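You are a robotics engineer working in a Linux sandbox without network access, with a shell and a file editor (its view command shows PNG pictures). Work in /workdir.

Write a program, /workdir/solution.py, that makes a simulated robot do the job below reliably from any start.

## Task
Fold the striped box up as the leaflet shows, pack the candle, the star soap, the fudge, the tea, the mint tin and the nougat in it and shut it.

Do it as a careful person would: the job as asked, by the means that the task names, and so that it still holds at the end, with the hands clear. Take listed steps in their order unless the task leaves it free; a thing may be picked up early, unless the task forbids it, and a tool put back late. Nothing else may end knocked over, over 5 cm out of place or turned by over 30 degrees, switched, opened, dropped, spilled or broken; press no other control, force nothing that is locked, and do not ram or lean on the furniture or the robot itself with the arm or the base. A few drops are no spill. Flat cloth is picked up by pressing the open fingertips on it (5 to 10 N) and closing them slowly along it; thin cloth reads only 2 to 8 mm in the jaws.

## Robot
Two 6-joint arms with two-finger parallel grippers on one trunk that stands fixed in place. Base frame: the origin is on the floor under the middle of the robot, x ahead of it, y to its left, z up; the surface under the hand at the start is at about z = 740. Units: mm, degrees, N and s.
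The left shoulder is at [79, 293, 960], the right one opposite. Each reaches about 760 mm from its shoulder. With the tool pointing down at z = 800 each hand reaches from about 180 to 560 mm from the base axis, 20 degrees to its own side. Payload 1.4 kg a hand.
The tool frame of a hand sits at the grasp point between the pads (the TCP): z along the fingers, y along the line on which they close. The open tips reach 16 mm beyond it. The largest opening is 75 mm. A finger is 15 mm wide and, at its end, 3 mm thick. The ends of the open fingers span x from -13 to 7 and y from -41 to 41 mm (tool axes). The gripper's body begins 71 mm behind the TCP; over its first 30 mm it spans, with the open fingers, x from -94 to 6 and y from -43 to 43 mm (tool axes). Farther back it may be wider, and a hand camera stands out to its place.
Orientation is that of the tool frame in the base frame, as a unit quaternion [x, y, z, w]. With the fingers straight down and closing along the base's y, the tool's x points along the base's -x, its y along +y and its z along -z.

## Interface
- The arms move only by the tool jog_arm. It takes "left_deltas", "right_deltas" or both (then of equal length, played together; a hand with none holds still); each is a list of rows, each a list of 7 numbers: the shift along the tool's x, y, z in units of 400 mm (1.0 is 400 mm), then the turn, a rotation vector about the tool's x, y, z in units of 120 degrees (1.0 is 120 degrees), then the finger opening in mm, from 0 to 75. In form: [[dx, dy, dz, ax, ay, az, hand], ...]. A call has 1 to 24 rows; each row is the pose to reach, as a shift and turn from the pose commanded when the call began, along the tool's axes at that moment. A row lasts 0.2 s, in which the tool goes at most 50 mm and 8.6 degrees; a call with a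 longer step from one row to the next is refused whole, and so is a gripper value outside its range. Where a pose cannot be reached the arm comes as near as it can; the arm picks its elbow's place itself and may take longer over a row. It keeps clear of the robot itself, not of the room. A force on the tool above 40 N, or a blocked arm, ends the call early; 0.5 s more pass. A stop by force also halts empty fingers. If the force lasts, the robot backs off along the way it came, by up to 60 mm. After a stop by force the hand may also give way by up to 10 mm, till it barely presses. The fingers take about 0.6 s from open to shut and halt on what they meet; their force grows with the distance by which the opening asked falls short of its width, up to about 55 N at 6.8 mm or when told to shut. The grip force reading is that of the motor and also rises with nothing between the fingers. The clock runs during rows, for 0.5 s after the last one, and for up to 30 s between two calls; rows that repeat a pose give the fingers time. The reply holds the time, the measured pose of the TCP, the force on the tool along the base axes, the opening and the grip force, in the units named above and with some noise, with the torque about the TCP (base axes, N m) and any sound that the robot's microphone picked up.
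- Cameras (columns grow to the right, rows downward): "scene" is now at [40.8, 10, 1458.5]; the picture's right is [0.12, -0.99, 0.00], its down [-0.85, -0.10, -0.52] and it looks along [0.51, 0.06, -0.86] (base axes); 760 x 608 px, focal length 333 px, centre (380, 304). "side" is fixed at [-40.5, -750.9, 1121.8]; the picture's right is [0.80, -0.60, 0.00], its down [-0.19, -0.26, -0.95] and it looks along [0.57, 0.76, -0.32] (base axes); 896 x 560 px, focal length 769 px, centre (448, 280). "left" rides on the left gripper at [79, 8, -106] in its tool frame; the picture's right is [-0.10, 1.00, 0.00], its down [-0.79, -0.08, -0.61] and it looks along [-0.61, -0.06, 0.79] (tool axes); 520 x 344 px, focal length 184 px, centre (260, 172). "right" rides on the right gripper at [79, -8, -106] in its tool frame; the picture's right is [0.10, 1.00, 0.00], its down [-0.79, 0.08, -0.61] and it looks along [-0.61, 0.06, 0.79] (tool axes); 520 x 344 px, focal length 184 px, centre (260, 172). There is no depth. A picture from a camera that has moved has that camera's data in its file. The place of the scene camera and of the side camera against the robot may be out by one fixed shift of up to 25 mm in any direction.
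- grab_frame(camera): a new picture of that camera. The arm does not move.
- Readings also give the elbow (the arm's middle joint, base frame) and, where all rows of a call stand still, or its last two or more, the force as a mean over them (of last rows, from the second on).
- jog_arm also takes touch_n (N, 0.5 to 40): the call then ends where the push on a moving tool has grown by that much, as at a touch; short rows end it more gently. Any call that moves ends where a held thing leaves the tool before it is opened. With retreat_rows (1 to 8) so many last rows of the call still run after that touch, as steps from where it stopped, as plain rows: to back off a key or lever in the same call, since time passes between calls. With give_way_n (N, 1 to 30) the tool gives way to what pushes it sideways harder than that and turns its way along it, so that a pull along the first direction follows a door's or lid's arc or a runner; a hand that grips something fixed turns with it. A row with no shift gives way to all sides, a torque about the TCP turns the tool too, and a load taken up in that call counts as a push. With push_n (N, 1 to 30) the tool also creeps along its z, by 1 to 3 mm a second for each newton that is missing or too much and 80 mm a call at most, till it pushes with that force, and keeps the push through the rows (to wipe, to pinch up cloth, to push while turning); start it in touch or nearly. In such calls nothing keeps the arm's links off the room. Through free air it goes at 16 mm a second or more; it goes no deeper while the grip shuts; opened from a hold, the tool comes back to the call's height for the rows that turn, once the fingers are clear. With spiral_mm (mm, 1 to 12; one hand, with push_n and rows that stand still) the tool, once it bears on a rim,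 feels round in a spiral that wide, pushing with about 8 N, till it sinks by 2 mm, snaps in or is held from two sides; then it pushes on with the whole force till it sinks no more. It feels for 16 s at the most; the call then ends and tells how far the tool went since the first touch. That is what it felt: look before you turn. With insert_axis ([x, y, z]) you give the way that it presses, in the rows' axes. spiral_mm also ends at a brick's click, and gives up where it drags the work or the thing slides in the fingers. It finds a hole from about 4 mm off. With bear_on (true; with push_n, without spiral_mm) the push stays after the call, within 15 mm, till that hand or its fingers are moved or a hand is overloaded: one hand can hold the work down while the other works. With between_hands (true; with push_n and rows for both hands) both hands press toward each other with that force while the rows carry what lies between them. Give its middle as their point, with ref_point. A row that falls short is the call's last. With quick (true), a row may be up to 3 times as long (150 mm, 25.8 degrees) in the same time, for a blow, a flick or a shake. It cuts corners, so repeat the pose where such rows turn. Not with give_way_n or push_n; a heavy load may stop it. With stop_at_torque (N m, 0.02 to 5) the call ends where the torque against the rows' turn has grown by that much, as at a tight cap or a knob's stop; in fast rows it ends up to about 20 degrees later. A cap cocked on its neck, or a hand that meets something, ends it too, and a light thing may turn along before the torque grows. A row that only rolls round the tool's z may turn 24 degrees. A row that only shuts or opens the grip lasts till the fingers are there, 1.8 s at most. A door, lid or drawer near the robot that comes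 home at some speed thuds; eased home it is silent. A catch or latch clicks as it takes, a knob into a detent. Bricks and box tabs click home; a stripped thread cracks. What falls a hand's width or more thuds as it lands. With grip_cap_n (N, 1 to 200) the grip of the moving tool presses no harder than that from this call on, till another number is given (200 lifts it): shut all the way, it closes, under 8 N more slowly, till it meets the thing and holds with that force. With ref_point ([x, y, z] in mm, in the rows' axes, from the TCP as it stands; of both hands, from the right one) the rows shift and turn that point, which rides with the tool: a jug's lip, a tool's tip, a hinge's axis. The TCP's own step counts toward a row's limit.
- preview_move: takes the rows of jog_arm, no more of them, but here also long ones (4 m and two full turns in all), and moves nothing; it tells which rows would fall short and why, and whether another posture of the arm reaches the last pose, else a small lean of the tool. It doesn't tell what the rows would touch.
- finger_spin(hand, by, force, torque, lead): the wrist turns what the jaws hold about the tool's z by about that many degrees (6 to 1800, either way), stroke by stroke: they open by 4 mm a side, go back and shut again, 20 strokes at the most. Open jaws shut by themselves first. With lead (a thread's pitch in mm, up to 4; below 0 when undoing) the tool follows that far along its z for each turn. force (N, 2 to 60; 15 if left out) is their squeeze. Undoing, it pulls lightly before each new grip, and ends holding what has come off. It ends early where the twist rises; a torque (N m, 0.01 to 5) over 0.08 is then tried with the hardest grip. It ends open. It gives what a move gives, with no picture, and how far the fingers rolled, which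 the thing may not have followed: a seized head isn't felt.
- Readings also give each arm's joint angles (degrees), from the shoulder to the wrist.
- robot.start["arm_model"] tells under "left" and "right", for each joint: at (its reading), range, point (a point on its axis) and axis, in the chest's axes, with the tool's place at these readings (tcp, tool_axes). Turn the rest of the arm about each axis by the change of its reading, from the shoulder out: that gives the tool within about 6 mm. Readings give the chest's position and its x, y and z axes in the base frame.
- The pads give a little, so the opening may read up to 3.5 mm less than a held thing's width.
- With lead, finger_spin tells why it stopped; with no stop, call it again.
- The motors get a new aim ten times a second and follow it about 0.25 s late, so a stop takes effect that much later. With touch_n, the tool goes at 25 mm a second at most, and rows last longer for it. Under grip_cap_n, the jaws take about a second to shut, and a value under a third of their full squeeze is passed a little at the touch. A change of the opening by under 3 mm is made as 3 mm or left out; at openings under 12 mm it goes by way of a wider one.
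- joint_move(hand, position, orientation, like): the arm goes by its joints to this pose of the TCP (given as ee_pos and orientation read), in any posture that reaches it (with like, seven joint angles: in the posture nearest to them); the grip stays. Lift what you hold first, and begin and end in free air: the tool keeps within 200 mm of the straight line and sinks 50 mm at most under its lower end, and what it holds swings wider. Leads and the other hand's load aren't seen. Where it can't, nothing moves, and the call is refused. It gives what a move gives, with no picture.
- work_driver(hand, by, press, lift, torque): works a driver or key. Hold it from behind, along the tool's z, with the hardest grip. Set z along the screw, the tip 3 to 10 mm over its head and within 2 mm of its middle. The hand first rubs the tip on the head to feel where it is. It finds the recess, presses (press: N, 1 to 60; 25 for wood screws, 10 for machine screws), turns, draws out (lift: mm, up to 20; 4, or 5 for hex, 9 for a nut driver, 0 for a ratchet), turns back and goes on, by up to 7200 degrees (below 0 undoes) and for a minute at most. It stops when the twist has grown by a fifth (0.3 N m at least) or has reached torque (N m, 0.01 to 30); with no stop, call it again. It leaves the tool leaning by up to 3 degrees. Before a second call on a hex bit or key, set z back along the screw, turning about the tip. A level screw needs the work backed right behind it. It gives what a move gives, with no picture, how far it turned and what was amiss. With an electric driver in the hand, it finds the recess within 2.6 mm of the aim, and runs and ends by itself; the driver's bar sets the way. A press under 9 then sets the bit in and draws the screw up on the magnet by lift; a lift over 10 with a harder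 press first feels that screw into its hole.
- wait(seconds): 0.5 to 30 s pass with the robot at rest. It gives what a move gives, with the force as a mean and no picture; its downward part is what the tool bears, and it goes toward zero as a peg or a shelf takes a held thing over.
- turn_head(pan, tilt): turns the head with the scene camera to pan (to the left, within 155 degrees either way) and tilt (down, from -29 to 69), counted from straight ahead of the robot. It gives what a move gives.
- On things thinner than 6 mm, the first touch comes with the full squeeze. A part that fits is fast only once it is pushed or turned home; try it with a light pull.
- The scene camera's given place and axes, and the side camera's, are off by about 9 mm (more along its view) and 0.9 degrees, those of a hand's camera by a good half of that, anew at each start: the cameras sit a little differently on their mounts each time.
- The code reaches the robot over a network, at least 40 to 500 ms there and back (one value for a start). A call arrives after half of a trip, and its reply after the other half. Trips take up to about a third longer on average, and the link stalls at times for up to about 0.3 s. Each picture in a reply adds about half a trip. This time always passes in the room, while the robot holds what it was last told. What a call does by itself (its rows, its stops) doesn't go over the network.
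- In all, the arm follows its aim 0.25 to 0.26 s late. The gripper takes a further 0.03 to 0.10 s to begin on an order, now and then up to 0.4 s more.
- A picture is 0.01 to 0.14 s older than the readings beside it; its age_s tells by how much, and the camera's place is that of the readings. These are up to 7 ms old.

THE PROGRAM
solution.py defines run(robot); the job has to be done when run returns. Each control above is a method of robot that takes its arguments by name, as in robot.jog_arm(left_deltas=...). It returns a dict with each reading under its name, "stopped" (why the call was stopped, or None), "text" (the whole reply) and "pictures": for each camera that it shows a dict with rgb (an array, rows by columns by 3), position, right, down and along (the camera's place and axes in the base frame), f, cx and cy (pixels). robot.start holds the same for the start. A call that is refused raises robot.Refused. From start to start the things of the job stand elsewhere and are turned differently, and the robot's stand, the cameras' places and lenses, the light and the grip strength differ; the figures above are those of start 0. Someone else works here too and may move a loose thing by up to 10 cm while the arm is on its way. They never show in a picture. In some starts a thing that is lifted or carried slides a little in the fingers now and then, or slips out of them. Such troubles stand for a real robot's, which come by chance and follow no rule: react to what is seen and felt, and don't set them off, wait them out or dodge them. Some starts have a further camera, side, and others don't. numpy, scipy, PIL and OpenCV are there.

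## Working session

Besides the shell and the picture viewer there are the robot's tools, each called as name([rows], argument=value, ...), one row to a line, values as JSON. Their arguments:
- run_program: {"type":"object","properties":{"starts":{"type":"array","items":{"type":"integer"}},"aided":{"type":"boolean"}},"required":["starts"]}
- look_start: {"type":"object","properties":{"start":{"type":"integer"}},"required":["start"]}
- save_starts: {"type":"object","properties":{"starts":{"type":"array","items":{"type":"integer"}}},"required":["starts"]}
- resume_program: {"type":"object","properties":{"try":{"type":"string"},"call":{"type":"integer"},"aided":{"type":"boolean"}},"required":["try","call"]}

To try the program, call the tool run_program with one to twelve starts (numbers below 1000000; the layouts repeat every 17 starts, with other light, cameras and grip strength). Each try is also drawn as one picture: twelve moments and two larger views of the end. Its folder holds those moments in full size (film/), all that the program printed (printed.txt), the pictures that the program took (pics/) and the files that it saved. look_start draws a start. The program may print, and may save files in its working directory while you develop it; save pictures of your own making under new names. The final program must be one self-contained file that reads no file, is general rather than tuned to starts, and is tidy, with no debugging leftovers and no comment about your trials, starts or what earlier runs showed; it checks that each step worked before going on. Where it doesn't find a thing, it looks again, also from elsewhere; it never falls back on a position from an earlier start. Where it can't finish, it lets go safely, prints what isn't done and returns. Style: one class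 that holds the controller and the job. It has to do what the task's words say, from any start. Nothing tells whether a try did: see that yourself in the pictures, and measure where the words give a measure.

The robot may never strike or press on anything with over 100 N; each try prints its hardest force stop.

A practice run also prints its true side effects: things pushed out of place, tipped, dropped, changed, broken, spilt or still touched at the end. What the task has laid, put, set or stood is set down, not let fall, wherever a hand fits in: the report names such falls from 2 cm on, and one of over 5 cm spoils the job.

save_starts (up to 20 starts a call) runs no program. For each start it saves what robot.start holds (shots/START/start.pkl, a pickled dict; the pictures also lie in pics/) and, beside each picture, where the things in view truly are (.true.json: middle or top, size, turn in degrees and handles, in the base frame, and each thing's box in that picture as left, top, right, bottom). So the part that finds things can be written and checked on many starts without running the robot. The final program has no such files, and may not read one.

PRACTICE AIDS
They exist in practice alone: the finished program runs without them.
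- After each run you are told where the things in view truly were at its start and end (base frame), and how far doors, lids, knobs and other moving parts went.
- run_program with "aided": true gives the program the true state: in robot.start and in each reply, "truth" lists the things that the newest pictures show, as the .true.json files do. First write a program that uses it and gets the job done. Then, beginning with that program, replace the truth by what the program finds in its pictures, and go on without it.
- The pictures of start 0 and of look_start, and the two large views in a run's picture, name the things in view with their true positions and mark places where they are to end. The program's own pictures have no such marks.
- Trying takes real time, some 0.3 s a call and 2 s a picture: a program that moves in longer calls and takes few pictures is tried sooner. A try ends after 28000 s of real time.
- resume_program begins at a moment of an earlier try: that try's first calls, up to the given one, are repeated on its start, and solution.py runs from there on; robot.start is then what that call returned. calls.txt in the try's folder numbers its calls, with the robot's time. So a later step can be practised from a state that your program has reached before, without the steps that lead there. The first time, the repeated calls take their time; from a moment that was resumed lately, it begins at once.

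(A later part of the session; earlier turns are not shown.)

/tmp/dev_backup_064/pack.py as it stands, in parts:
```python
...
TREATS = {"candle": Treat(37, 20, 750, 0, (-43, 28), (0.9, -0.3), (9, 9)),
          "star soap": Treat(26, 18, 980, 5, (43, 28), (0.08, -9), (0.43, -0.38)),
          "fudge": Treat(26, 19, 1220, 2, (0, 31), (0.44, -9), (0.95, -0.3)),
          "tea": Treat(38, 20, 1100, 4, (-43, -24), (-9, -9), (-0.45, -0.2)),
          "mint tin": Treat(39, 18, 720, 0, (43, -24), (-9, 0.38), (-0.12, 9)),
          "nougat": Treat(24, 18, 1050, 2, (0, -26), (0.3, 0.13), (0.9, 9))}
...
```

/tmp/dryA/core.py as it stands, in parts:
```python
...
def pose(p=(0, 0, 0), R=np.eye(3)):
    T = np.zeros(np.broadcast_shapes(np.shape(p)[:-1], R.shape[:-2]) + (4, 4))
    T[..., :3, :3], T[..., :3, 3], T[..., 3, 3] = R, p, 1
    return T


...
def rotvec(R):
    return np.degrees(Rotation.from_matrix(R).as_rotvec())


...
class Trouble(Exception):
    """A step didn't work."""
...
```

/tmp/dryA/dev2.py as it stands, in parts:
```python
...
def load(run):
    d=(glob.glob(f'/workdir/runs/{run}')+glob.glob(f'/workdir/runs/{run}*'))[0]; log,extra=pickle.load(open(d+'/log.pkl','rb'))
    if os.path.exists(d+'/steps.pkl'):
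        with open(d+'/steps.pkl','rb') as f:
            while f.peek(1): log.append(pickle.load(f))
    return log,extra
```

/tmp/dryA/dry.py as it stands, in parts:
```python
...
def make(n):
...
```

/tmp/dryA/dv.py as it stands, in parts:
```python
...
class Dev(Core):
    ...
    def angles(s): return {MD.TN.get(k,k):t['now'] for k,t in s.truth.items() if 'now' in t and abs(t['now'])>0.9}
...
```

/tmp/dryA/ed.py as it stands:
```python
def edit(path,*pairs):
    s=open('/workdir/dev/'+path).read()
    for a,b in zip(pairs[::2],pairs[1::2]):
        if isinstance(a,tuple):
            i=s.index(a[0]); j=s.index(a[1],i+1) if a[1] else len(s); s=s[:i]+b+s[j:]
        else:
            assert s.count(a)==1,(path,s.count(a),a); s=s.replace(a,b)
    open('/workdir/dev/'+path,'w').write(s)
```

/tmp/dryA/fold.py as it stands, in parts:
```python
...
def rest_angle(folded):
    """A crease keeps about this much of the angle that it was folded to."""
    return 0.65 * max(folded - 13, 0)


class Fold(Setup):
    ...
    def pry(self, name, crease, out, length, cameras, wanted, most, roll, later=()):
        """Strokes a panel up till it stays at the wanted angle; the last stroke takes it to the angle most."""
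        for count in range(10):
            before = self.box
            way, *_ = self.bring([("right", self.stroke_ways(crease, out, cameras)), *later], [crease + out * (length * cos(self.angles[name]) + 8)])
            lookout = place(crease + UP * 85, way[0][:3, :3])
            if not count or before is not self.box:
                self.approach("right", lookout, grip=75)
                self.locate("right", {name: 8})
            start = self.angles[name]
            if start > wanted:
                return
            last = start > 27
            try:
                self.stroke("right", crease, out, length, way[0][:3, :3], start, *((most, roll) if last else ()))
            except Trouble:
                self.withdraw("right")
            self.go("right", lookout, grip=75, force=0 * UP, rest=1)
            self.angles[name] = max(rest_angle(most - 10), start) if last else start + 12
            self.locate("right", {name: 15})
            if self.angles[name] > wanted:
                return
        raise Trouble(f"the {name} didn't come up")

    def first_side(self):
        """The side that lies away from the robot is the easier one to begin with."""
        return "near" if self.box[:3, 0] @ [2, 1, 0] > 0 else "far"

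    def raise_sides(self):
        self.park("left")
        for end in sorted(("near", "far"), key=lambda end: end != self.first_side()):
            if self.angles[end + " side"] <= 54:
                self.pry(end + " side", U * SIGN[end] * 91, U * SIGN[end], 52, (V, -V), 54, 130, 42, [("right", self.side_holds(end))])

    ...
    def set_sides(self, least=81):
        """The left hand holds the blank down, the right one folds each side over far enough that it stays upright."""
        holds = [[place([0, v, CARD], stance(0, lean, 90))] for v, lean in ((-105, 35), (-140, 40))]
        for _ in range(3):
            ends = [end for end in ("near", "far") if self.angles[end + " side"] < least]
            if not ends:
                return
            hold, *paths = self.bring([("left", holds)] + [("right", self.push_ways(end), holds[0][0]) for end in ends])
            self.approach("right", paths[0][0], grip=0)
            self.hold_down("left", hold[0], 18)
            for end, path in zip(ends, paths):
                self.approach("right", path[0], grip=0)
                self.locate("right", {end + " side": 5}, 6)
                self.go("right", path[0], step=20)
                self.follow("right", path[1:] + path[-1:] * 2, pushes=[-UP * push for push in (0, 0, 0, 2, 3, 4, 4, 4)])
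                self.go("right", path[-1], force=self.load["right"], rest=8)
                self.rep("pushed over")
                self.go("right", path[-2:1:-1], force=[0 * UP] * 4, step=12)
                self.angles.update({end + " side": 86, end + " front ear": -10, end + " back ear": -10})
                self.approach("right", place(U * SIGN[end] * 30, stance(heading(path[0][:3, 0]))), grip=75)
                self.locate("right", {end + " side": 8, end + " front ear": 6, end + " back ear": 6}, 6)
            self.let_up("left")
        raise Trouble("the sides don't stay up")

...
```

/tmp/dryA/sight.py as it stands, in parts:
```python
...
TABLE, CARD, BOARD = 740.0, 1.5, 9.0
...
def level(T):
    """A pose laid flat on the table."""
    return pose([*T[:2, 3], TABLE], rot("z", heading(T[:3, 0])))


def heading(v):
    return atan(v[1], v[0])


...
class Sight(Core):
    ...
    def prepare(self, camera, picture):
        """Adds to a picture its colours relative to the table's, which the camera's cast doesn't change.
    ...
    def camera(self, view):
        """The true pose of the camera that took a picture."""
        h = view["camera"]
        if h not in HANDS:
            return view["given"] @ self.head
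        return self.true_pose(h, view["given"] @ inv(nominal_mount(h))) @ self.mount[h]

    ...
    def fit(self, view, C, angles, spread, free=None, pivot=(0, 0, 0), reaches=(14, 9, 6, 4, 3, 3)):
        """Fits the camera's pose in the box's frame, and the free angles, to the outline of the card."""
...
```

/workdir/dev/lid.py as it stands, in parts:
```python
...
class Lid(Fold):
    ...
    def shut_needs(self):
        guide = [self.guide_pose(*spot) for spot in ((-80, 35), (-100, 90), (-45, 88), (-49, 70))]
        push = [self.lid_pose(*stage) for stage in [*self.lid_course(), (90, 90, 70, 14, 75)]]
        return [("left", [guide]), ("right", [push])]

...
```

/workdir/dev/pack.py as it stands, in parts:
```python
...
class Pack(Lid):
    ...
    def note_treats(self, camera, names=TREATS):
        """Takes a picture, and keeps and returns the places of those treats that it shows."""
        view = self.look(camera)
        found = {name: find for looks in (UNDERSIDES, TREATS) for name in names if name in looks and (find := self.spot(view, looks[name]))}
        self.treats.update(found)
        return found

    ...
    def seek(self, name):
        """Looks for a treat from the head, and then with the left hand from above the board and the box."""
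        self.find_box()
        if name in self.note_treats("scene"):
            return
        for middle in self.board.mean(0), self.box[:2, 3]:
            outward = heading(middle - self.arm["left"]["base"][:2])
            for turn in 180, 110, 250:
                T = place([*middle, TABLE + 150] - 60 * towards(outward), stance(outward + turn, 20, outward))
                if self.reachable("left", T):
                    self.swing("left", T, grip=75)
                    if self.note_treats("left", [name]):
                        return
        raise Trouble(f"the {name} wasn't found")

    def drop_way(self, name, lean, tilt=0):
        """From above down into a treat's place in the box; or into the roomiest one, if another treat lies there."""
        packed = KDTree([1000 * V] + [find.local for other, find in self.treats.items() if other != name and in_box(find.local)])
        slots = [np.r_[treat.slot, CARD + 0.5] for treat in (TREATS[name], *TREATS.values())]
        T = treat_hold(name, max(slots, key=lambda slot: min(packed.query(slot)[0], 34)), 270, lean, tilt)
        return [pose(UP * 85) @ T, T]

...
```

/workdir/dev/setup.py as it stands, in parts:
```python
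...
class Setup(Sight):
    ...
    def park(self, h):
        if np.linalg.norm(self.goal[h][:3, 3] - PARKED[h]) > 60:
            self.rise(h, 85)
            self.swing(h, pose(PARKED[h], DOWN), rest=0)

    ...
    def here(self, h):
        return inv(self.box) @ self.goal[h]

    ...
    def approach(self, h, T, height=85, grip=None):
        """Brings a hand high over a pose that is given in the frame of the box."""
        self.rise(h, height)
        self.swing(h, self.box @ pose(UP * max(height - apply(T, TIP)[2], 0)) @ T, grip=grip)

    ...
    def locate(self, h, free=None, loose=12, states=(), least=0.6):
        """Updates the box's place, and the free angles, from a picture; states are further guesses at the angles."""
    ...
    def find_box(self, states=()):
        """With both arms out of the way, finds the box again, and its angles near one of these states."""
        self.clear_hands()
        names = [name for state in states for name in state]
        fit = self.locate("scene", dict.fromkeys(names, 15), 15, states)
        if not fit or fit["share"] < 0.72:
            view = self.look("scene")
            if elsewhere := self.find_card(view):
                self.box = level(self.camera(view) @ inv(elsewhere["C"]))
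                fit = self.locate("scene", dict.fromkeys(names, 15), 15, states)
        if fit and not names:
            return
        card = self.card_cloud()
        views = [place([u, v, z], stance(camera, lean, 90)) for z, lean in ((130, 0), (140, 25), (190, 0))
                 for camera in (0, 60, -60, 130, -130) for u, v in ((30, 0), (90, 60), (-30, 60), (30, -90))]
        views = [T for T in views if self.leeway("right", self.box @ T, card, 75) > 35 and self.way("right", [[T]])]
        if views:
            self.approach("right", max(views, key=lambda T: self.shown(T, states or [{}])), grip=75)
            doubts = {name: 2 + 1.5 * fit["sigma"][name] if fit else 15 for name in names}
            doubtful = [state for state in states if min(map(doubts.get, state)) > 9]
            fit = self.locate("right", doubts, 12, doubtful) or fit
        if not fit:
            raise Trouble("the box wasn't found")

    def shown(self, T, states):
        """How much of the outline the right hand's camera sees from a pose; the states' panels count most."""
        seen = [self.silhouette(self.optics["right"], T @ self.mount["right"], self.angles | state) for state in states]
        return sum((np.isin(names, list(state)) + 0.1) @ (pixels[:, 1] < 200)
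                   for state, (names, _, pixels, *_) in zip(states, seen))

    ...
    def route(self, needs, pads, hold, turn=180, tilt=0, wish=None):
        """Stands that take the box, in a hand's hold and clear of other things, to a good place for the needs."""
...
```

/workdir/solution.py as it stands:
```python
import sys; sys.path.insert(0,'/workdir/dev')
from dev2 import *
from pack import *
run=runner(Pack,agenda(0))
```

View /workdir/v/a.png

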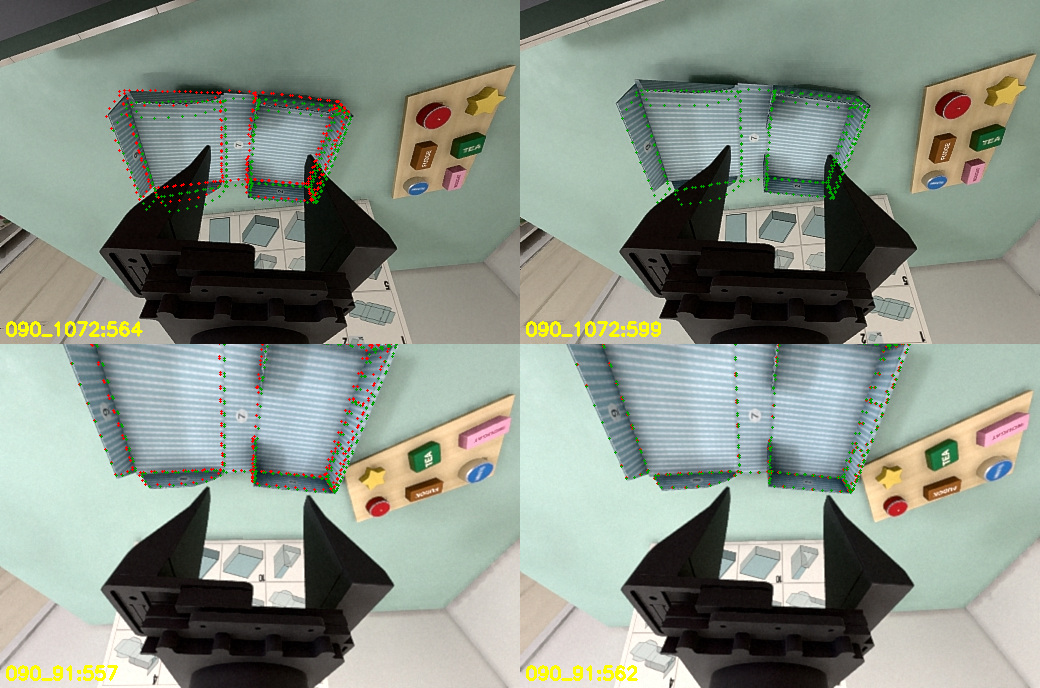

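```bash
cd /workdir/dev; cat > /tmp/f.py <<'EOF_PY'
import sys; sys.path.insert(0,'/workdir/dev')
from dry import *
from dev2 import load
np.set_printoptions(precision=1)
b=make(0)
log,extra=load('090_start1072'); b.__dict__.update(extra)
print(extra['offset'], extra['tint'])
for n in 564,599:
    e=[e for e in log if e['n']==n][0]; b.state=e['state']; cam='right'; v=b.prepare(cam,e['pic'][cam])
    print({k:round(x) for k,x in e['angles'].items()}); print({k:round(x) for k,x in e['ang'].items()})
    B=pose([*e['tb']['centre'][:2],TABLE],rot('z',e['tb']['yaw']))
    print('true',e['tb']['centre'],e['tb']['yaw'],'est',e['box'][:3,3],heading(e['box'][:3,0]))
    for box,ang in (e['box'],e['angles']),(B,e['angles']),(B,e['angles']|e['ang']):
      for spread in (12,12,1,.3,.3,3),(12,12,8,3,3,3):
        C=inv(box)@b.camera(v); free={k:3 for k,a in ang.items() if abs(a)>4}
        f=b.fit(v,C,ang,spread,free,np.zeros(3),(22,14,9,6,4,3,3)); M=box@C@inv(f['C'])
        print(n,spread,f"{f['share']:.2f}",f['count'],M[:3,3],heading(M[:3,0]).round(1),rotvec(inv(level(M))[:3,:3]@M[:3,:3]),round(f['angles']['back']))
EOF_PY
python /tmp/f.py
```

```text
{'left': array([ 0.4, -0.9,  1.1,  4.2, -0.9, -1.1]), 'right': array([ 1.2, -1. ,  0.8,  2.4,  1.6, -0.5])} {'scene': (array([-0.1, -0.1], dtype=float32), inf), 'right': (array([-0.1, -0.1], dtype=float32), np.float32(149.86604)), 'left': (array([-0.1, -0.1], dtype=float32), np.float32(136.63441))}
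{'front': 92, 'top': 89, 'inner': 90, 'back': 17, 'lid': 1, 'flap': 80, 'near side': 91, 'near front ear': 87, 'near back ear': 85, 'near wing': 96, 'far side': 91, 'far front ear': 87, 'far back ear': 85, 'far wing': 94}
{'front': 90, 'top': 87, 'inner': 92, 'near front ear': 90, 'far front ear': 90, 'near side': 89, 'far side': 89, 'back': 15, 'near wing': 90, 'flap': 76, 'near back ear': 84, 'lid': 0, 'far wing': 90, 'far back ear': 84}
true [395.0, -86.0, 741.0] 160.0 est [374.2 -86.1 740. ] 161.17679697706654
564 (12, 12, 1, 0.3, 0.3, 3) 0.65 136 [385.4 -81.5 740. ] 161.9 [ 0.1 -0.1  0. ] 20
564 (12, 12, 8, 3, 3, 3) 0.52 172 [391.1 -88.2 735.3] 158.7 [ 1.6 -5.   0.1] 16
564 (12, 12, 1, 0.3, 0.3, 3) 0.64 134 [385.9 -81.8 740. ] 161.7 [ 0.1 -0.1  0. ] 20
564 (12, 12, 8, 3, 3, 3) 0.52 173 [391.4 -88.2 734.8] 158.6 [ 1.8 -4.9  0.1] 16
564 (12, 12, 1, 0.3, 0.3, 3) 0.86 122 [379.1 -83.9 739.8] 161.0 [-0.  -0.1 -0. ] 13
564 (12, 12, 8, 3, 3, 3) 0.87 124 [379.6 -83.9 739.3] 160.9 [-0.  -0.4 -0. ] 14
{'front': 93, 'top': 89, 'inner': 90, 'back': 19, 'lid': 1, 'flap': 76, 'near side': 90, 'near front ear': 88, 'near back ear': 85, 'near wing': 96, 'far side': 98, 'far front ear': 87, 'far back ear': 85, 'far wing': 94}
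{'front': 90, 'top': 87, 'inner': 92, 'near front ear': 90, 'far front ear': 90, 'near side': 89, 'far side': 89, 'back': 15, 'near wing': 90, 'flap': 76, 'near back ear': 84, 'lid': 0, 'far wing': 90, 'far back ear': 84}
true [395.0, -86.0, 741.0] 160.0 est [386.8 -81.9 740. ] 161.25273413528117
599 (12, 12, 1, 0.3, 0.3, 3) 0.59 131 [387.7 -82.8 739.7] 161.0 [-0. -0. -0.] 19
599 (12, 12, 8, 3, 3, 3) 0.60 136 [388.4 -82.9 737.6] 160.8 [ 0.3 -0.4  0. ] 19
599 (12, 12, 1, 0.3, 0.3, 3) 0.59 132 [387.8 -82.8 739.7] 161.0 [-0. -0. -0.] 19
599 (12, 12, 8, 3, 3, 3) 0.60 134 [388.7 -83.1 737.4] 160.7 [ 0.3 -0.5  0. ] 19
599 (12, 12, 1, 0.3, 0.3, 3) 0.81 119 [378.5 -83.6 739.6] 160.9 [-0.  -0.1 -0. ] 15
599 (12, 12, 8, 3, 3, 3) 0.84 124 [379.3 -83.8 738.2] 160.7 [ 0.  -0.5  0. ] 15
```

```bash
cd /workdir/runs; for s in 1004 1001 1008 1010 1013 1017 1019 1003 1018; do grep -B1 " put tip" 090_start$s/log.txt | grep see | sed -E 's/ +/ /g; s/.*scene //' | tr '\n' ';'; echo; done; grep -h " put tip" 090_start*/log.txt | sed -E 's/.* e //; s/ w .*//; s/ +/ /g' | tr '\n' ';' | cut -c1-1800; echo; grep -h "DONE crease the far wing" 090*/log.txt | grep -o -E "(nw|fw)=[0-9]+" | tr '\n' ' '; /workdir/dev/S 090 4 130 | grep -v -E "DONE take" | head -50
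```

```text
0.87 185 [ 0.1 -0.2 -0.2] -0.1;0.81 134 [ 0.8 0.2 -0.1] 0.3;0.85 170 [-0.5 -0.1 -0.2] -0.1;0.83 170 [ 0.2 0.2 -0.1] -0.0;0.81 141 [ 0.6 -0.6 -0.1] 0.5;0.81 141 [-0.6 -0.1 -0.1] -0.4;
0.92 162 [ 0.7 0.1 -0. ] 0.3;0.78 156 [ 0.1 0.3 -0. ] 0.2;0.96 164 [ 0.3 0. -0.1] 0.1;0.90 141 [ 1.1 0.8 -0.2] 0.8;0.92 145 [-0.2 0.3 -0. ] -0.0;0.94 144 [0.1 0.1 0. ] 0.2;
0.90 173 [ 0.1 -1.3 0.1] -0.1;0.88 144 [-0.7 0.3 0. ] -0.1;0.89 165 [-0.1 0. 0.1] -0.0;0.88 142 [-1.1 1.6 0. ] -0.7;0.90 114 [-1. 0.4 -0. ] -0.5;0.86 130 [-1.6 1.4 0. ] -1.1;
0.89 135 [ 0.1 0.4 -0.3] 0.0;0.87 99 [-0.5 0.7 -0.3] -0.2;0.93 115 [ 0.4 -0.1 -0.3] 0.2;0.88 125 [ 0.1 0.1 -0.3] 0.1;0.92 115 [-0. 0.1 -0.4] 0.1;0.89 123 [ 0.4 -0.1 -0.3] 0.3;
0.91 104 [ 0.5 -1. 0.1] 0.3;0.91 87 [ 0.2 0.2 -0. ] -0.1;0.94 101 [-0. -0.6 0.1] 0.0;0.92 96 [-0.6 1.1 -0. ] -0.3;0.88 90 [-0.6 0.2 -0.1] -0.2;0.90 91 [-0.6 0.5 -0. ] -0.4;
0.81 120 [ 0.5 -1.6 0. ] 0.4;0.80 112 [-0. -0.4 -0.1] 0.1;0.75 113 [-0.2 -0.5 -0.1] 0.2;0.78 103 [-0.4 0.4 -0.1] 0.1;0.78 90 [-0.3 1.9 -0.1] -0.2;0.77 90 [-0.8 0.1 -0. ] -0.4;
0.84 156 [ 0.4 -0.9 -0.1] 0.0;0.84 119 [ 0.2 -0.2 -0.1] 0.1;0.91 179 [ 0.3 -0.5 0.1] 0.2;0.84 210 [ 0.5 -1. 0.2] 0.1;0.80 122 [ 0.7 -0.4 0.1] 0.3;0.81 144 [0.8 0.1 0. ] 0.4;
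0.83 138 [ 0.1 1.3 -0.2] 0.3;0.90 116 [-0.5 1.1 -0.2] 0.0;0.89 134 [-0.3 -0.1 -0.2] 0.1;0.87 138 [-0.1 0.4 -0.2] -0.1;0.89 112 [-0.5 1.3 -0.3] -0.2;0.87 118 [ 0.3 0.3 -0.2] 0.1;
0.91 170 [ 0.1 -0.2 -0.2] 0.2;0.89 146 [-1.1 0.5 -0.3] -0.2;0.96 176 [-0.1 -0.2 -0.2] 0.2;0.88 171 [ 0.2 0.1 -0.2] 0.1;0.93 149 [ 0.4 0.4 -0.2] 0.2;0.91 152 [ 0.3 0.2 -0.1] 0.4;
[ 1.4 -1.5 0.7] F [ 3. -3. 1.];[ 0.6 -0.5 1.9] F [ 1. -1. 1.];[ 1.2 -0.2 0.9] F [ 4. -6. 1.];[ 1.3 -1.4 1.5] F [-0. -1. 2.];[ 0.2 -0.5 1.3] F [-0. 0. 1.];[ 0.6 -1. 0.8] F [-0. -0. 1.];[ 1.6 -0.7 1.1] F [ 1. -1. 0.];[ 0.3 -1.1 2. ] F [-0. 0. 1.];[ 0.5 -0.8 1.7] F [-1. 1. 1.];[ 0.8 -0.8 1.3] F [ 1. -2. 0.];[ 0.3 -0.9 1.6] F [ 0. -1. 1.];[-0.6 0.1 4.7] F [ 2. -3. 7.];[ 1.2 -1.2 1.1] F [ 3. -2. 1.];[ 0.5 -0.9 2. ] F [-1. 0. 1.];[ 0.9 -1.5 0.9] F [ 1. -2. 1.];[ 1.6 -0.5 2.4] F [ 1. -1. 2.];[ 0.5 -1.6 3.1] F [ 1. -1. 6.];[ 0.3 -1.2 1.8] F [ 2. -2. 2.];[ 0.1 -3. 2.2] F [ 2. -0. 0.];[1. 0.1 2.5] F [ 3. -2. 4.];[ 1. -1.9 3.8] F [ 0. -2. 1.];[-0.5 -0.3 2.7] F [-0. -0. 2.];[-0.8 -0.4 1. ] F [ 3. -2. 4.];[-3.2 3.2 5. ] F [ 2. -2. 5.];[ 1.1 -0.6 2.8] F [ 0. -0. 2.];[ 0.5 -0.5 4. ] F [-1. 3. 6.];[ 0.6 -0.5 3.7] F [-0. -1. 7.];[ 0.8 -0.3 1.3] F [ 4. -3. 1.];[ 0.9 -0.5 3.4] F [ 0. -0. 5.];[ 0.6 -0.3 1.8] F [ 1. -2. 1.];[ 2. -1.3 2.3] F [1. 0. 1.];[ 0.7 -1. 3.1] F [-1. 1. 8.];[-0. -1.3 2.4] F [-1. -0. 2.];[0.1 0.1 2.3] F [ 0. -0. 1.];[-0.6 -1.2 0.7] F [ 2. -1. 1.];[-0.7 0.1 1.8] F [ 4. -4. 3.];[ 1.2 -0.9 2. ] F [-0. -0. 2.];[ 0.1 -0.4 0.9] F [ 2. -1. 1.];[-0.2 -0.4 1.7] F [0. 1. 2.];[-0.2 0.3 2.3] F [ 2. -0. 0.];[ 0.5 -0.9 2.3] F [-0. 1. 1.];[0.1 0.5 1.3] F [ 2. -1. 3.];[ 0.3 -2.4 0.7] F [ 4. -1. 1.];[ 0.1 -0.6 0.4] F [ 4. -4. 1.];[ 0.4 -0.4 1.9] F [ 0. -0. 0.];[ 1. -1. 1.6] F [-0. 1. 1.];[-0.6 -1. 2.1] F [0. 1. 0.];[-0.1 -1.9 1.9] F [0.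 1. 3.];[ 0.6 -1.4 1.4] F [ 2. -2. 1.];[-0.3 2.4 1.8] F [0. 0. 2.];[-0.5 1.6 5.3] F [ 2. -3. 4.];[1.1 0.2 2.8] F [-1. 0. 1.];[-1.3 -0. 2. ] F [0. 1. 1.];[1.7 1.2 3.6] F [ 1. -2. 4.];

fw=91 nw=91 nw=90 fw=91 nw=90 fw=90 nw=92 fw=91 nw=92 fw=92 nw=90 fw=89 fw=91 nw=91 fw=90 nw=90 fw=92 nw=91 nw=91 fw=90 nw=90 fw=90 == 090_start1001 strokes 13 brings 0
97 236s # ['stopped in row 4 (right hand): the force on the tool passed its limit at 40 N (the readings are from after the stop); 
== 090_start1003 strokes 12 brings 0
109 241s # ['stopped in row 4 (right hand): the force on the tool passed its limit at 40 N (the readings are from after the stop);
500 997s TROUBLE Cramped('there is no place for the box where the hands can work on it') ns=90 nfe=90 nbe=85 inner=87 top=93 nw=90
517 1037s TROUBLE Cramped('there is no place for the box where the hands can work on it') ns=90 nfe=90 nbe=83 inner=89 top=91 nw=9
== 090_start1004 strokes 12 brings 0
180 373s # ['stopped in row 4 (right hand): the force on the tool passed its limit at 40 N (the readings are from after the stop);
== 090_start1008 strokes 11 brings 0
84 237s # ['stopped in row 5 (right hand): the force on the tool passed its limit at 40 N (the readings are from after the stop); 
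109 279s # ['stopped in row 5 (right hand): the force on the tool passed its limit at 40 N (the readings are from after the stop);
== 090_start1010 strokes 13 brings 0
== 090_start1013 strokes 12 brings 0
104 253s # ['stopped in row 5 (right hand): the force on the tool passed its limit at 40 N (the readings are from after the stop);
560 1141s TROUBLE Trouble("the tea isn't between the fingers") nfe=90 front=90 top=91 inner=88 ns=89 ffe=90 nbe=84 nw=90 flap=76 b
== 090_start1014 strokes 8 brings 0
177 361s DONE raise the sides fs=64 [390 -224 0 y-146 t0]
260 478s TROUBLE Trouble("the sides don't stay up") fs=85 [390 -225 0 y-146 t0]
337 592s TROUBLE Trouble("the sides don't stay up") fs=85 [389 -224 0 y-146 t0]
414 706s TROUBLE Trouble("the sides don't stay up") fs=85 [389 -224 0 y-146 t0]
491 820s TROUBLE Trouble("the sides don't stay up") fs=84 [388 -224 0 y-146 t0]
== 090_start1017 strokes 11 brings 0
537 1171s TROUBLE Trouble("the tea isn't between the fingers") ns=90 nfe=90 front=90 top=93 nbe=84 inner=86 back=20 fs=90 flap=76 
== 090_start1018 strokes 11 brings 0
== 090_start1019 strokes 12 brings 0
== 090_start1072 strokes 12 brings 0
150 306s # ['stopped in row 2 (right hand): the force on the tool passed its limit at 40 N (the readings are from after the stop);
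202 384s # ['stopped in row 4 (right hand): the force on the tool passed its limit at 40 N (the readings are from after the stop);
564 1117s DONE set the box down front=90 top=87 inner=92 nfe=90 ffe=90 ns=89 fs=89 back=15 nw=90 flap=76 nbe=84 fw=90 fbe=84 [395 
578 1146s # ['left hand out of reach, approached as far as the arm can: row 14 (row 14: the arm would meet the other arm; short by
579 1146s REFUSED joint_move it found no way there; nothing moved
== 090_start91 strokes 14 brings 0
518 1016s TROUBLE Trouble('the right hand has no hold on the card') front=90 top=84 nfe=90 inner=96 ns=90 ffe=90 fs=89 nw=90 nbe=8
557 1114s DONE set the box down front=90 top=81 nfe=90 inner=98 ns=90 ffe=90 back=19 fs=89 nw=90 nbe=86 flap=76 fw=90 fbe=85 [373 
571 1139s # ['left hand out of reach, approached as far as the arm can: row 6 (row 6: the arm would meet the other arm; short by 3
572 1140s REFUSED joint_move it found no way there; nothing moved
574 1144s TROUBLE Trouble('left hand out of reach, approached as far as the arm can: row 6 (row 6: the arm would meet the other ar
```

```bash
cd /workdir/runs; sed -n '/DONE raise the back wall/,/DONE set the box/p' 090_start1003/log.txt | sed -E 's/ +/ /g; s/ (front|top|inner|nfe|ffe|ns|fs|nbe|fbe|nw|fw|flap)=[0-9-]+//g' | cut -c1-170 | grep -v -E "pinched|twisted"; sed -n '/DONE raise the back wall/,/DONE crease the flap/p' 090_start91/log.txt | sed -E 's/ +/ /g; s/ (front|top|inner|nfe|ffe|ns|fs|nbe|fbe)=[0-9-]+//g' | cut -c1-170
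```

```text
459 864s DONE raise the back wall lid=7 [426 -190 0 y145 t0]
459 864s route [ 382.6 -231.5] 147.5 [ 389.2 -151.2] 147.5 n 123 slack 18.0 toll 1.0 8
464 882s see right 0.94 126 [-3.9 1. -1.7] 0.1 back 30>31~1(-0) lid 2>5~2(7)
473 910s DONE crease the near wing lid=4 [430 -119 29 y146 t25]
473 910s route [ 390.4 -155.8] 147.4 [ 320.1 -108.3] 127.4 n 261 slack 25.0 toll 1.0 9
478 929s see right 0.89 106 [ 7.9 1.2 -2. ] -1.1 back 30>26~2(-0) lid 5>7~2(4)
487 957s DONE crease the far wing lid=10 [376 -75 27 y124 t23]
487 957s route [ 318.2 -101.3] 126.7 [ 328.2 -131.3] 156.7 n 91 slack 15.0 toll 21.0 6
492 976s see right 0.88 158 [-4.7 1.9 -0.2] 0.6 back 26>34~1(-0) lid 7>2~2(10)
500 997s DONE crease the flap lid=5 [364 -89 1 y156 t1]
500 997s TROUBLE Cramped('there is no place for the box where the hands can work on it') lid=5 [364 -89 1 y156 t1]
511 1018s see scene 0.87 160 [ 3.4 -2.9 0.3] 0.3 back 17>16~1(15)
513 1025s see right 0.88 110 [-1.9 -1.4 0. ] -0.6 back 16>15~4(15)
517 1037s TROUBLE Cramped('there is no place for the box where the hands can work on it') back=15 lid=5 [365 -86 0 y155 t0]
526 1052s see scene 0.86 168 [ 2.5 -2.3 0.3] -0.1 back 15>15~1(15)
528 1058s see right 0.92 104 [-0.9 -0.7 0.3] -0.7 back 15>15~1(14)
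532 1071s route [ 329.1 -130.2] 156.2 [ 399.1 -160.2] -173.8 n 6 slack 10.0 toll 1.0 8
539 1087s see scene 0.88 128 [-1.2 -3.2 -0.1] -0.7
539 1087s DONE set the box down back=14 lid=5 [404 -108 0 y-176 t0]
482 899s DONE raise the back wall [413 -156 0 y160 t0]
482 899s route [ 383.6 -221.6] 158.3 [ 390.1 -191.2] 148.3 n 102 slack 15.0 toll 1.0 3
487 916s see right 0.94 177 [-4.9 3. -6.4] 0.7 back 30>36~1(-0) lid 2>-5~2(-0)
490 926s pinched tip [121. 197.8 83.5] e [ 0.2 -0.1 -0.1] F [-0. 0. 0.] w 1.2 30.5 [423 -137 29 y149 t25]
493 939s twisted near wing tip [ 56.7 196.3 91.6] e [0.3 1.9 2.2] F [1. 1. 2.] w 1.2 30.4 nw=160 flap=-7 lid=3 [425 -137 28 y150 t24]
496 945s DONE crease the near wing nw=90 lid=3 [425 -137 28 y150 t24]
496 945s route [ 391. -194.8] 148.9 [ 319. -125.6] 138.9 n 415 slack 25.0 toll 1.0 9
501 961s see right 0.82 224 [-0.2 0.4 -0.6] -0.1 back 30>25~1(-0) lid -5>-0~1(3)
504 969s pinched tip [-120.5 208.2 64.7] e [ 0.3 -0.4 0.2] F [-0. 0. -0.] w 1.1 32.9 nw=90 lid=3 [357 -73 29 y140 t24]
507 982s twisted far wing tip [-55.9 202.2 77.9] e [ 0.5 0.5 -1.1] F [-1. -2. 1.] w 1.1 33.2 nw=90 flap=-12 lid=-3 fw=159 [358 -73 29 y140 t25]
510 988s DONE crease the far wing nw=90 lid=-3 fw=90 [358 -74 29 y140 t25]
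510 988s route [ 317.5 -123.3] 138.6 [ 367.5 -173.3] 158.6 n 71 slack 15.0 toll 21.0 8
515 1007s see right 0.45 16 [-3.7 -0.2 0. ] -0.6 back 25>45~3(-0) lid -0>2~4(-3)
518 1016s pinched tip [-21. 261.4 88.2] e [ 0.5 -1.3 -1. ] F [ 0. 0. -0.] w 0.0 19.2 nw=90 fw=90 [391 -110 0 y159 t0]
518 1016s TROUBLE Trouble('the right hand has no hold on the card') nw=90 fw=90 [391 -110 0 y159 t0]
528 1030s see scene 0.00 0 [0. 0. 0.] -0.0 back 25>25~15(33) flap 0>0~15(-1)
531 1049s see right 0.98 165 [-1.5 -4.1 0.2] -1.3 back 25>34~1(33) flap 0>-1~4(-1)
535 1063s pinched tip [ 58.3 -65.7 23.2] e [0.1 1.3 0.7] F [1. 0. 0.] w 5.9 30.1 back=33 nw=90 fw=90 [391 -110 0 y159 t0]
538 1068s see right 0.87 173 [ 2.5 5.7 -0.4] 0.1 back 30>31~1(33) lid -0>4~2(-0)
541 1079s pinched tip [ 28.7 246. 118.4] e [ 0.2 -0. -0.4] F [-0. 1. -0.] w 1.0 49.9 back=33 nw=90 fw=90 [391 -110 0 y159 t0]
543 1086s twisted flap tip [ 28.5 223.2 50.9] e [ 0. -3. -3.1] F [0. 1. 1.] w 1.0 49.7 back=33 nw=90 flap=137 fw=90 [390 -110 0 y158 t0]
546 1091s DONE crease the flap back=33 nw=90 flap=76 fw=90 [391 -111 0 y159 t0]
```

```bash
cd /workdir/dev; cat > /tmp/g.py <<'EOF_PY'
import sys; sys.path.insert(0,'/workdir/dev')
from dry import *
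b=make(0)
for run in sys.argv[1:]:
  S=pickle.load(open(f'/workdir/runs/{run}/14.state','rb'))
  for k in ('offset','edge','board','box','free','clear','angles','goal','sent','grip','arm'): setattr(b,k,S[k])
  b.treats={}
  for H in 68,85:
    for allow in 0,7:
        b.allowance=allow
        def dw(name,lean):
            T=b.drop_way(name,lean)[1]; return [pose(UP*H)@T,T]
        drops=[("left",[dw(n,l) for l in (20,32)]) for n in TREATS]
        for tag,needs in ('all',b.shut_needs()+drops),('shut',b.shut_needs()),('drops',drops):
            b.out=[]
            try: b.route(needs,FEET,("left",[[b.here('left')]]),70,0); r=b.out[0][7:10]
            except Cramped: r='cramped'
            print(run,H,allow,tag,r)
EOF_PY
python /tmp/g.py 090_start1003
```

```text
090_start1003 68 0 all cramped
090_start1003 68 0 shut (np.int64(2), 'slack', np.float64(10.0))
090_start1003 68 0 drops (np.int64(292), 'slack', np.float64(18.027756377319946))
090_start1003 68 7 all (np.int64(3), 'slack', np.float64(10.0))
090_start1003 68 7 shut (np.int64(6), 'slack', np.float64(10.0))
090_start1003 68 7 drops (np.int64(314), 'slack', np.float64(18.027756377319946))
090_start1003 85 0 all cramped
090_start1003 85 0 shut (np.int64(2), 'slack', np.float64(10.0))
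090_start1003 85 0 drops (np.int64(282), 'slack', np.float64(18.027756377319946))
090_start1003 85 7 all (np.int64(3), 'slack', np.float64(10.0))
090_start1003 85 7 shut (np.int64(6), 'slack', np.float64(10.0))
090_start1003 85 7 drops (np.int64(304), 'slack', np.float64(18.027756377319946))
```

```bash
cd /workdir/dev; cat > /tmp/e3.py <<'EOF_PY'
import sys; sys.path.insert(0,'/workdir/dev')
from ed import edit
edit('pack.py',
'''        self.find_box()
        if name in self.note_treats("scene"):''','''        self.find_box()
        self.park("right")
        if name in self.note_treats("scene"):''')
edit('fold.py',
'''    return 0.65 * max(folded - 13, 0)''','''    return np.clip(0.65 * (folded - 13), 0, 90)''',
'''            self.locate("right", {name: 15})
            if self.angles[name] > wanted:''','''            if fit := self.locate("right", {name: 15}):
                self.angles[name] = min(self.angles[name], fit["angles"][name])
            if self.angles[name] > wanted:''',
'''            if not ends:
                return
            hold, *paths''','''            if not ends:
                return
            self.raise_sides()
            hold, *paths''',
'''    def raise_sides(self):
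        self.park("left")
        for end in sorted(("near", "far"), key=lambda end: end != self.first_side()):
            if self.angles[end + " side"] <= 54:
''','''    def raise_sides(self, least=54):
        self.park("left")
        for end in sorted(("near", "far"), key=lambda end: end != self.first_side()):
            if self.angles[end + " side"] <= least:
''',
'''            self.raise_sides()
            hold''','''            self.raise_sides(45)
            hold''')
edit('setup.py',
('''        if views:
            self.approach("right", max(''','''        if not fit:
            raise Trouble("the box wasn't found")'''),
'''        for T in sorted(views, key=lambda T: -self.shown(T, states or [{}]))[:9:4]:
            self.approach("right", T, grip=75)
            doubts = {name: 2 + 1.5 * fit["sigma"][name] if fit else 15 for name in names}
            doubtful = [state for state in states if min(map(doubts.get, state)) > 9]
            fit = self.locate("right", doubts, 12, doubtful) or fit
            if fit and fit["share"] > 0.72:
                break
''')
EOF_PY
python /tmp/e3.py; python lint.py | grep -v top; sed -n '/def find_box/,/def shown/p' setup.py; grep -h "see right.* [nf]s [0-9]*>.*[nf]fe" /workdir/runs/0[789]*/log.txt | sed -E 's/.* ([nf]s [0-9]+>[0-9]+~[0-9]+\([0-9]+\)).*/\1/' | awk '{split($2,a,/[>~()]/); if (a[2]<70 || a[4]<70) print}' | sort | uniq -c
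```

```text
pack unused work
    def find_box(self, states=()):
        """With both arms out of the way, finds the box again, and its angles near one of these states."""
        self.clear_hands()
        names = [name for state in states for name in state]
        fit = self.locate("scene", dict.fromkeys(names, 15), 15, states)
        if not fit or fit["share"] < 0.72:
            view = self.look("scene")
            if elsewhere := self.find_card(view):
                self.box = level(self.camera(view) @ inv(elsewhere["C"]))
                fit = self.locate("scene", dict.fromkeys(names, 15), 15, states)
        if fit and not names:
            return
        card = self.card_cloud()
        views = [place([u, v, z], stance(camera, lean, 90)) for z, lean in ((130, 0), (140, 25), (190, 0))
                 for camera in (0, 60, -60, 130, -130) for u, v in ((30, 0), (90, 60), (-30, 60), (30, -90))]
        views = [T for T in views if self.leeway("right", self.box @ T, card, 75) > 35 and self.way("right", [[T]])]
        for T in sorted(views, key=lambda T: -self.shown(T, states or [{}]))[:9:4]:
            self.approach("right", T, grip=75)
            doubts = {name: 2 + 1.5 * fit["sigma"][name] if fit else 15 for name in names}
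            doubtful = [state for state in states if min(map(doubts.get, state)) > 9]
            fit = self.locate("right", doubts, 12, doubtful) or fit
            if fit and fit["share"] > 0.72:
                break
        if not fit:
            raise Trouble("the box wasn't found")

    def shown(self, T, states):
     11 ns 86>59~3(0)
      4 ns 86>60~3(0)
```

```bash
cd /workdir/dev; python build.py; cp /tmp/solution.py /workdir/solution.py; cp /tmp/solution.py /tmp/solution_091.py; rm -rf /tmp/dev_backup_091; mkdir /tmp/dev_backup_091; cp *.py /tmp/dev_backup_091; wc /workdir/solution.py; python -c "
import ast;t=ast.parse(open('/workdir/solution.py').read());print([n.name for n in t.body if isinstance(n,ast.ClassDef)])"; grep -n -E "self\.(say|rep|lies|snap|ta|tb)\(|truth|open\(" /workdir/solution.py; sed -n 1,30p /workdir/solution.py; grep -n -A16 "def hover" /workdir/solution.py
```

```text
1961 lines
  1961  13324 104999 /workdir/solution.py
['BoxPacker']
"""Folds the striped box up as its leaflet shows, packs the six treats in it and shuts it.

The program keeps a model of the box: its place and the angle of every crease. It fits that model to pictures to find
the box, to calibrate the arms and to check each fold. Before each step it brings the box to where the hands have room.

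The frame of the box has its origin under the middle of the base. U runs along the front wall to the near side, V from
the front wall to the lid. Poses are 4 x 4 matrices; units are mm, degrees and N. A step that fails raises
RuntimeError, or LookupError where the table has no place for it, and is then tried anew.
"""
import re
from collections import namedtuple
from contextlib import suppress
from functools import partial
from itertools import product

import cv2
import numpy as np
from scipy.ndimage import distance_transform_edt
from scipy.optimize import least_squares
from scipy.sparse import coo_matrix
from scipy.sparse.csgraph import dijkstra
from scipy.spatial import KDTree
from scipy.spatial.transform import Rotation

HANDS = ("left", "right")
U, V, UP = np.eye(3)
TIP = np.array([0.0, 0.0, 16.0])
DOWN = np.diag([-1.0, 1.0, -1.0])
# The joints that move; how stiff each is (N m a radian), and how far it sags unread (degrees for each N m).
JOINTS = [0, 1, 3, 4, 5, 6]
1824:    def hover(self, T):
1825-        """Carries a treat to a pose over the box, and on again if the box has moved meanwhile."""
1826-        for _ in range(3):
1827-            box = self.box
1828-            self.swing("left", box @ T)
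1829-            self.locate("scene", loose=6)
1830-            if steps(box, self.box, 10, 6) == 1:
1831-                self.box = box
1832-                return
1833-        raise RuntimeError("the box doesn't stand still")
1834-
1835-    def fetch(self, name):
1836-        take, put = self.treat_ways(name)
1837-        for _ in range(4):
1838-            self.swing("left", take[0], grip=62)
1839-            if name not in self.note_treats("left", self.unpacked()):
1840-                raise RuntimeError(f"the {name} isn't where it was")
```

run_program(starts=[91,1072,1014,96,97,98,99,100,101,102,103,104])

```text
start 91: the program ran to its end; ended at 1312 s after 657 calls; force stops 1, the hardest at 40 N; side effects: none; picture: runs/091_start91/film.png
truly, at the start (base frame, mm): striped box middle [351.0, -184.0, 741.0], turned -153.0 degrees; candle middle [536.0, 56.0, 759.0], turned -154.0 degrees; striped box inside top [351.0, -185.0, 742.0], turned -153.0 degrees; star soap middle [471.0, 28.0, 758.0], turned -167.0 degrees; fudge middle [505.0, 130.0, 758.0], turned -71.0 degrees; tea middle [441.0, 104.0, 759.0], turned -152.0 degrees; mint tin middle [475.0, 204.0, 758.0], turned -170.0 degrees; nougat middle [410.0, 178.0, 758.0], turned -64.0 degrees; striped box front wall middle [307.0, -99.0, 741.0], turned to -0.0 degrees (shut 90.0, open 0.0); striped box wall top middle [294.0, -73.0, 741.0], turned to -0.0 degrees (shut 90.0, open 0.0); treats board middle [473.0, 117.0, 744.0], turned -158.0 degrees; striped box right front ear middle [203.0, -152.0, 741.0], turned to -0.0 degrees (shut 90.0, open 0.0); striped box inner wall middle [281.0, -49.0, 741.0], turned to -0.0 degrees (shut 90.0, open 0.0); striped box right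 side middle [247.0, -238.0, 741.0], turned to 0.0 degrees (shut 90.0, open 0.0); striped box left front ear middle [410.0, -44.0, 741.0], turned to -0.0 degrees (shut 90.0, open 0.0); striped box back wall middle [395.0, -269.0, 741.0], turned to -0.0 degrees (shut 90.0, open 0.0)
truly, at the end (base frame, mm): striped box middle [384.0, -110.0, 741.0], turned -179.0 degrees; candle middle [428.0, -139.0, 752.0], turned 162.0 degrees; striped box inside top [384.0, -112.0, 742.0], turned -179.0 degrees; star soap middle [341.0, -146.0, 751.0], turned -178.0 degrees; fudge middle [552.0, 136.0, 755.0], turned -68.0 degrees; tea middle [498.0, 105.0, 759.0], turned -151.0 degrees; mint tin middle [478.0, 203.0, 758.0], turned -170.0 degrees; nougat middle [413.0, 176.0, 758.0], turned -64.0 degrees; striped box lid flap middle [388.0, -353.0, 820.0], turned to 75.6 degrees (shut 90.0, open 0.0); striped box right lid wing middle [300.0, -291.0, 797.0], turned to 90.0 degrees (shut 90.0, open 0.0); striped box lid middle [387.0, -293.0, 777.0], turned to 3.3 degrees (shut 90.0, open 0.0); treats board middle [476.0, 115.0, 744.0], turned -158.0 degrees; striped box left lid wing middle [475.0, -288.0, 797.0], turned to 90.6 degrees (shut 90.0, open 0.0); striped box wall top middle [383.0, -43.0, 793.0], turned to 85.9 degrees (shut 90.0, open 0.0); striped box right front ear middle [321.0, -44.0, 767.0], turned to 89.6 degrees (shut 90.0, open 0.0); striped box right back ear middle [322.0, -181.0, 767.0], turned to 84.8 degrees (shut 90.0, open 0.0)
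truly, parts that move: striped box front wall turns from 90 (shut) to 0 (open) degrees: -0 at the start, -1 to 90.6 on the way, 89.5 at the end; striped box wall top turns from 90 (shut) to 0 (open) degrees: -0 at the start, -0.1 to 90.8 on the way, 85.9 at the end; striped box right front ear turns from 90 (shut) to 0 (open) degrees: -0 at the start, -16.5 to 152.6 on the way, 89.6 at the end; striped box inner wall turns from 90 (shut) to 0 (open) degrees: -0 at the start, -0.1 to 126.4 on the way, 93.3 at the end; striped box right side turns from 90 (shut) to 0 (open) degrees: 0 at the start, 0 to 148.3 on the way, 89.5 at the end; striped box left front ear turns from 90 (shut) to 0 (open) degrees: -0 at the start, -12.8 to 152.9 on the way, 89.6 at the end; striped box back wall turns from 90 (shut) to 0 (open) degrees: -0 at the start, -0.9 to 15.8 on the way, 15.8 at the end; striped box left side turns from 90 (shut) to 0 (open) degrees: -0 at the start, -0 to 147 on the way, 89.1 at the end
Next: prepare the work
Next: raise the sides
Next: set the sides upright
Next: bend the inner wall
Next: fold the near front ear
Next: fold the far front ear
Next: raise the front wall
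Next: roll and lock the inner wall
Next: fold the far back ear
Next: fold the near back ear
Next: raise the back wall
Next: crease the near wing
Next: crease the far wing
Next: crease the flap
Next: set the box down
Next: pack the candle
Next: pack the star soap
Next: pack the fudge
Trouble: the fudge isn't between the fingers
Trouble: the fudge isn't between the fingers
Trouble: the fudge isn't between the fingers
Trouble: the fudge isn't between the fingers
Trouble: the fudge isn't between the fingers
Not done: pack the fudge, pack the tea, pack the mint tin, pack the nougat, check that all is packed, shut the lid, take the hands away

start 1072: the program ran to its end; ended at 1420 s after 721 calls; force stops 1, the hardest at 40 N; side effects: none; picture: runs/091_start1072/film.png
truly, at the start (base frame, mm): striped box middle [318.0, -116.0, 741.0], turned -157.0 degrees; candle middle [378.0, 150.0, 759.0], turned 99.0 degrees; striped box inside top [319.0, -117.0, 742.0], turned -157.0 degrees; star soap middle [370.0, 220.0, 758.0], turned 86.0 degrees; fudge middle [458.0, 157.0, 758.0], turned -178.0 degrees; tea middle [452.0, 227.0, 759.0], turned 101.0 degrees; mint tin middle [538.0, 164.0, 758.0], turned 83.0 degrees; nougat middle [531.0, 234.0, 758.0], turned -171.0 degrees; striped box front wall middle [281.0, -27.0, 741.0], turned to -0.0 degrees (shut 90.0, open 0.0); striped box wall top middle [270.0, -1.0, 741.0], turned to -0.0 degrees (shut 90.0, open 0.0); striped box inner wall middle [259.0, 24.0, 741.0], turned to -0.0 degrees (shut 90.0, open 0.0); striped box right front ear middle [173.0, -72.0, 741.0], turned to -0.0 degrees (shut 90.0, open 0.0); striped box left front ear middle [388.0, 19.0, 741.0], turned to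 -0.0 degrees (shut 90.0, open 0.0); striped box right side middle [210.0, -161.0, 741.0], turned to -0.0 degrees (shut 90.0, open 0.0); striped box left side middle [426.0, -70.0, 741.0], turned to -0.0 degrees (shut 90.0, open 0.0); striped box back wall middle [355.0, -204.0, 741.0], turned to -0.0 degrees (shut 90.0, open 0.0)
truly, at the end (base frame, mm): striped box middle [383.0, -86.0, 741.0], turned 175.0 degrees; candle middle [424.0, -119.0, 752.0], turned 60.0 degrees; striped box inside top [383.0, -88.0, 742.0], turned 175.0 degrees; star soap middle [335.0, -110.0, 751.0], turned 28.0 degrees; fudge middle [382.0, -125.0, 751.0], turned 85.0 degrees; tea middle [429.0, -72.0, 752.0], turned 84.0 degrees; mint tin middle [344.0, -62.0, 751.0], turned 32.0 degrees; nougat middle [387.0, -63.0, 751.0], turned 84.0 degrees; treats board middle [455.0, 192.0, 744.0], turned 95.0 degrees; striped box wall top middle [390.0, -19.0, 793.0], turned to 92.0 degrees (shut 90.0, open 0.0); striped box right front ear middle [328.0, -13.0, 767.0], turned to 89.6 degrees (shut 90.0, open 0.0); striped box front wall middle [390.0, -17.0, 767.0], turned to 89.5 degrees (shut 90.0, open 0.0); striped box inner wall middle [389.0, -22.0, 767.0], turned to 87.2 degrees (shut 90.0, open 0.0); striped box lid flap middle [389.0, -25.0, 771.0], turned to 87.6 degrees (shut 90.0, open 0.0); striped box left front ear middle [451.0, -25.0, 767.0], turned to 89.6 degrees (shut 90.0, open 0.0); striped box right lid wing middle [296.0, -80.0, 773.0], turned to 89.2 degrees (shut 90.0, open 0.0)
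truly, parts that move: striped box front wall turns from 90 (shut) to 0 (open) degrees: -0 at the start, -1.2 to 90.6 on the way, 89.5 at the end; striped box wall top turns from 90 (shut) to 0 (open) degrees: -0 at the start, -1.2 to 96.6 on the way, 92 at the end; striped box inner wall turns from 90 (shut) to 0 (open) degrees: -0 at the start, -0.2 to 127 on the way, 87.2 at the end; striped box right front ear turns from 90 (shut) to 0 (open) degrees: -0 at the start, -18.7 to 152.6 on the way, 89.6 at the end; striped box left front ear turns from 90 (shut) to 0 (open) degrees: -0 at the start, -8.1 to 153.1 on the way, 89.6 at the end; striped box right side turns from 90 (shut) to 0 (open) degrees: -0 at the start, -0 to 149.2 on the way, 89.4 at the end; striped box left side turns from 90 (shut) to 0 (open) degrees: -0 at the start, -0 to 144.7 on the way, 89.4 at the end; striped box back wall turns from 90 (shut) to 0 (open) degrees: -0 at the start, -0.9 to 90.5 on the way, 87.7 at the end
Next: prepare the work
Next: raise the sides
Next: set the sides upright
Next: bend the inner wall
Next: fold the near front ear
Next: fold the far front ear
Next: raise the front wall
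Next: roll and lock the inner wall
Next: fold the far back ear
Next: fold the near back ear
Next: raise the back wall
Next: crease the near wing
Next: crease the far wing
Next: crease the flap
Next: set the box down
Next: pack the candle
Next: pack the star soap
Next: pack the fudge
Next: pack the tea
Next: pack the mint tin
Next: pack the nougat
Next: check that all is packed
Next: shut the lid
Next: take the hands away
The box is folded, packed and shut.

start 1014: the program ran to its end; ended at 1334 s after 662 calls; force stops 1, the hardest at 40 N; side effects: none; picture: runs/091_start1014/film.png
truly, at the start (base frame, mm): striped box middle [440.0, -150.0, 741.0], turned -149.0 degrees; candle middle [499.0, 144.0, 759.0], turned -100.0 degrees; striped box inside top [441.0, -151.0, 742.0], turned -149.0 degrees; star soap middle [484.0, 75.0, 758.0], turned -113.0 degrees; fudge middle [422.0, 164.0, 758.0], turned -17.0 degrees; tea middle [404.0, 96.0, 759.0], turned -98.0 degrees; mint tin middle [344.0, 183.0, 758.0], turned -116.0 degrees; nougat middle [327.0, 116.0, 758.0], turned -10.0 degrees; striped box right front ear middle [291.0, -126.0, 741.0], turned to -0.0 degrees (shut 90.0, open 0.0); striped box inner wall middle [363.0, -19.0, 741.0], turned to -0.0 degrees (shut 90.0, open 0.0); striped box wall top middle [377.0, -43.0, 741.0], turned to -0.0 degrees (shut 90.0, open 0.0); striped box front wall middle [392.0, -67.0, 741.0], turned to -0.0 degrees (shut 90.0, open 0.0); striped box right side middle [339.0, -209.0, 741.0], turned to -0.0 degrees (shut 90.0, open 0.0); treats board middle [413.0, 130.0, 744.0], turned -104.0 degrees; striped box left front ear middle [492.0, -7.0, 741.0], turned to -0.0 degrees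 (shut 90.0, open 0.0); striped box right back ear middle [388.0, -291.0, 741.0], turned to 0.0 degrees (shut 90.0, open 0.0)
truly, at the end (base frame, mm): striped box middle [404.0, -63.0, 741.0], turned 171.0 degrees; candle middle [441.0, -96.0, 752.0], turned -151.0 degrees; striped box inside top [403.0, -64.0, 742.0], turned 171.0 degrees; star soap middle [355.0, -85.0, 751.0], turned 169.0 degrees; fudge middle [398.0, -92.0, 751.0], turned -99.0 degrees; tea middle [449.0, -46.0, 752.0], turned -99.0 degrees; mint tin middle [364.0, -29.0, 751.0], turned -168.0 degrees; nougat middle [407.0, -32.0, 751.0], turned -98.0 degrees; treats board middle [413.0, 130.0, 744.0], turned -104.0 degrees; striped box right front ear middle [353.0, 13.0, 767.0], turned to 89.6 degrees (shut 90.0, open 0.0); striped box wall top middle [414.0, 4.0, 793.0], turned to 91.1 degrees (shut 90.0, open 0.0); striped box front wall middle [414.0, 6.0, 767.0], turned to 89.5 degrees (shut 90.0, open 0.0); striped box lid flap middle [413.0, -2.0, 772.0], turned to 87.8 degrees (shut 90.0, open 0.0); striped box inner wall middle [414.0, 1.0, 767.0], turned to 88.1 degrees (shut 90.0, open 0.0); striped box right lid wing middle [317.0, -51.0, 773.0], turned to 89.7 degrees (shut 90.0, open 0.0); striped box right side middle [313.0, -49.0, 767.0], turned to 89.4 degrees (shut 90.0, open 0.0)
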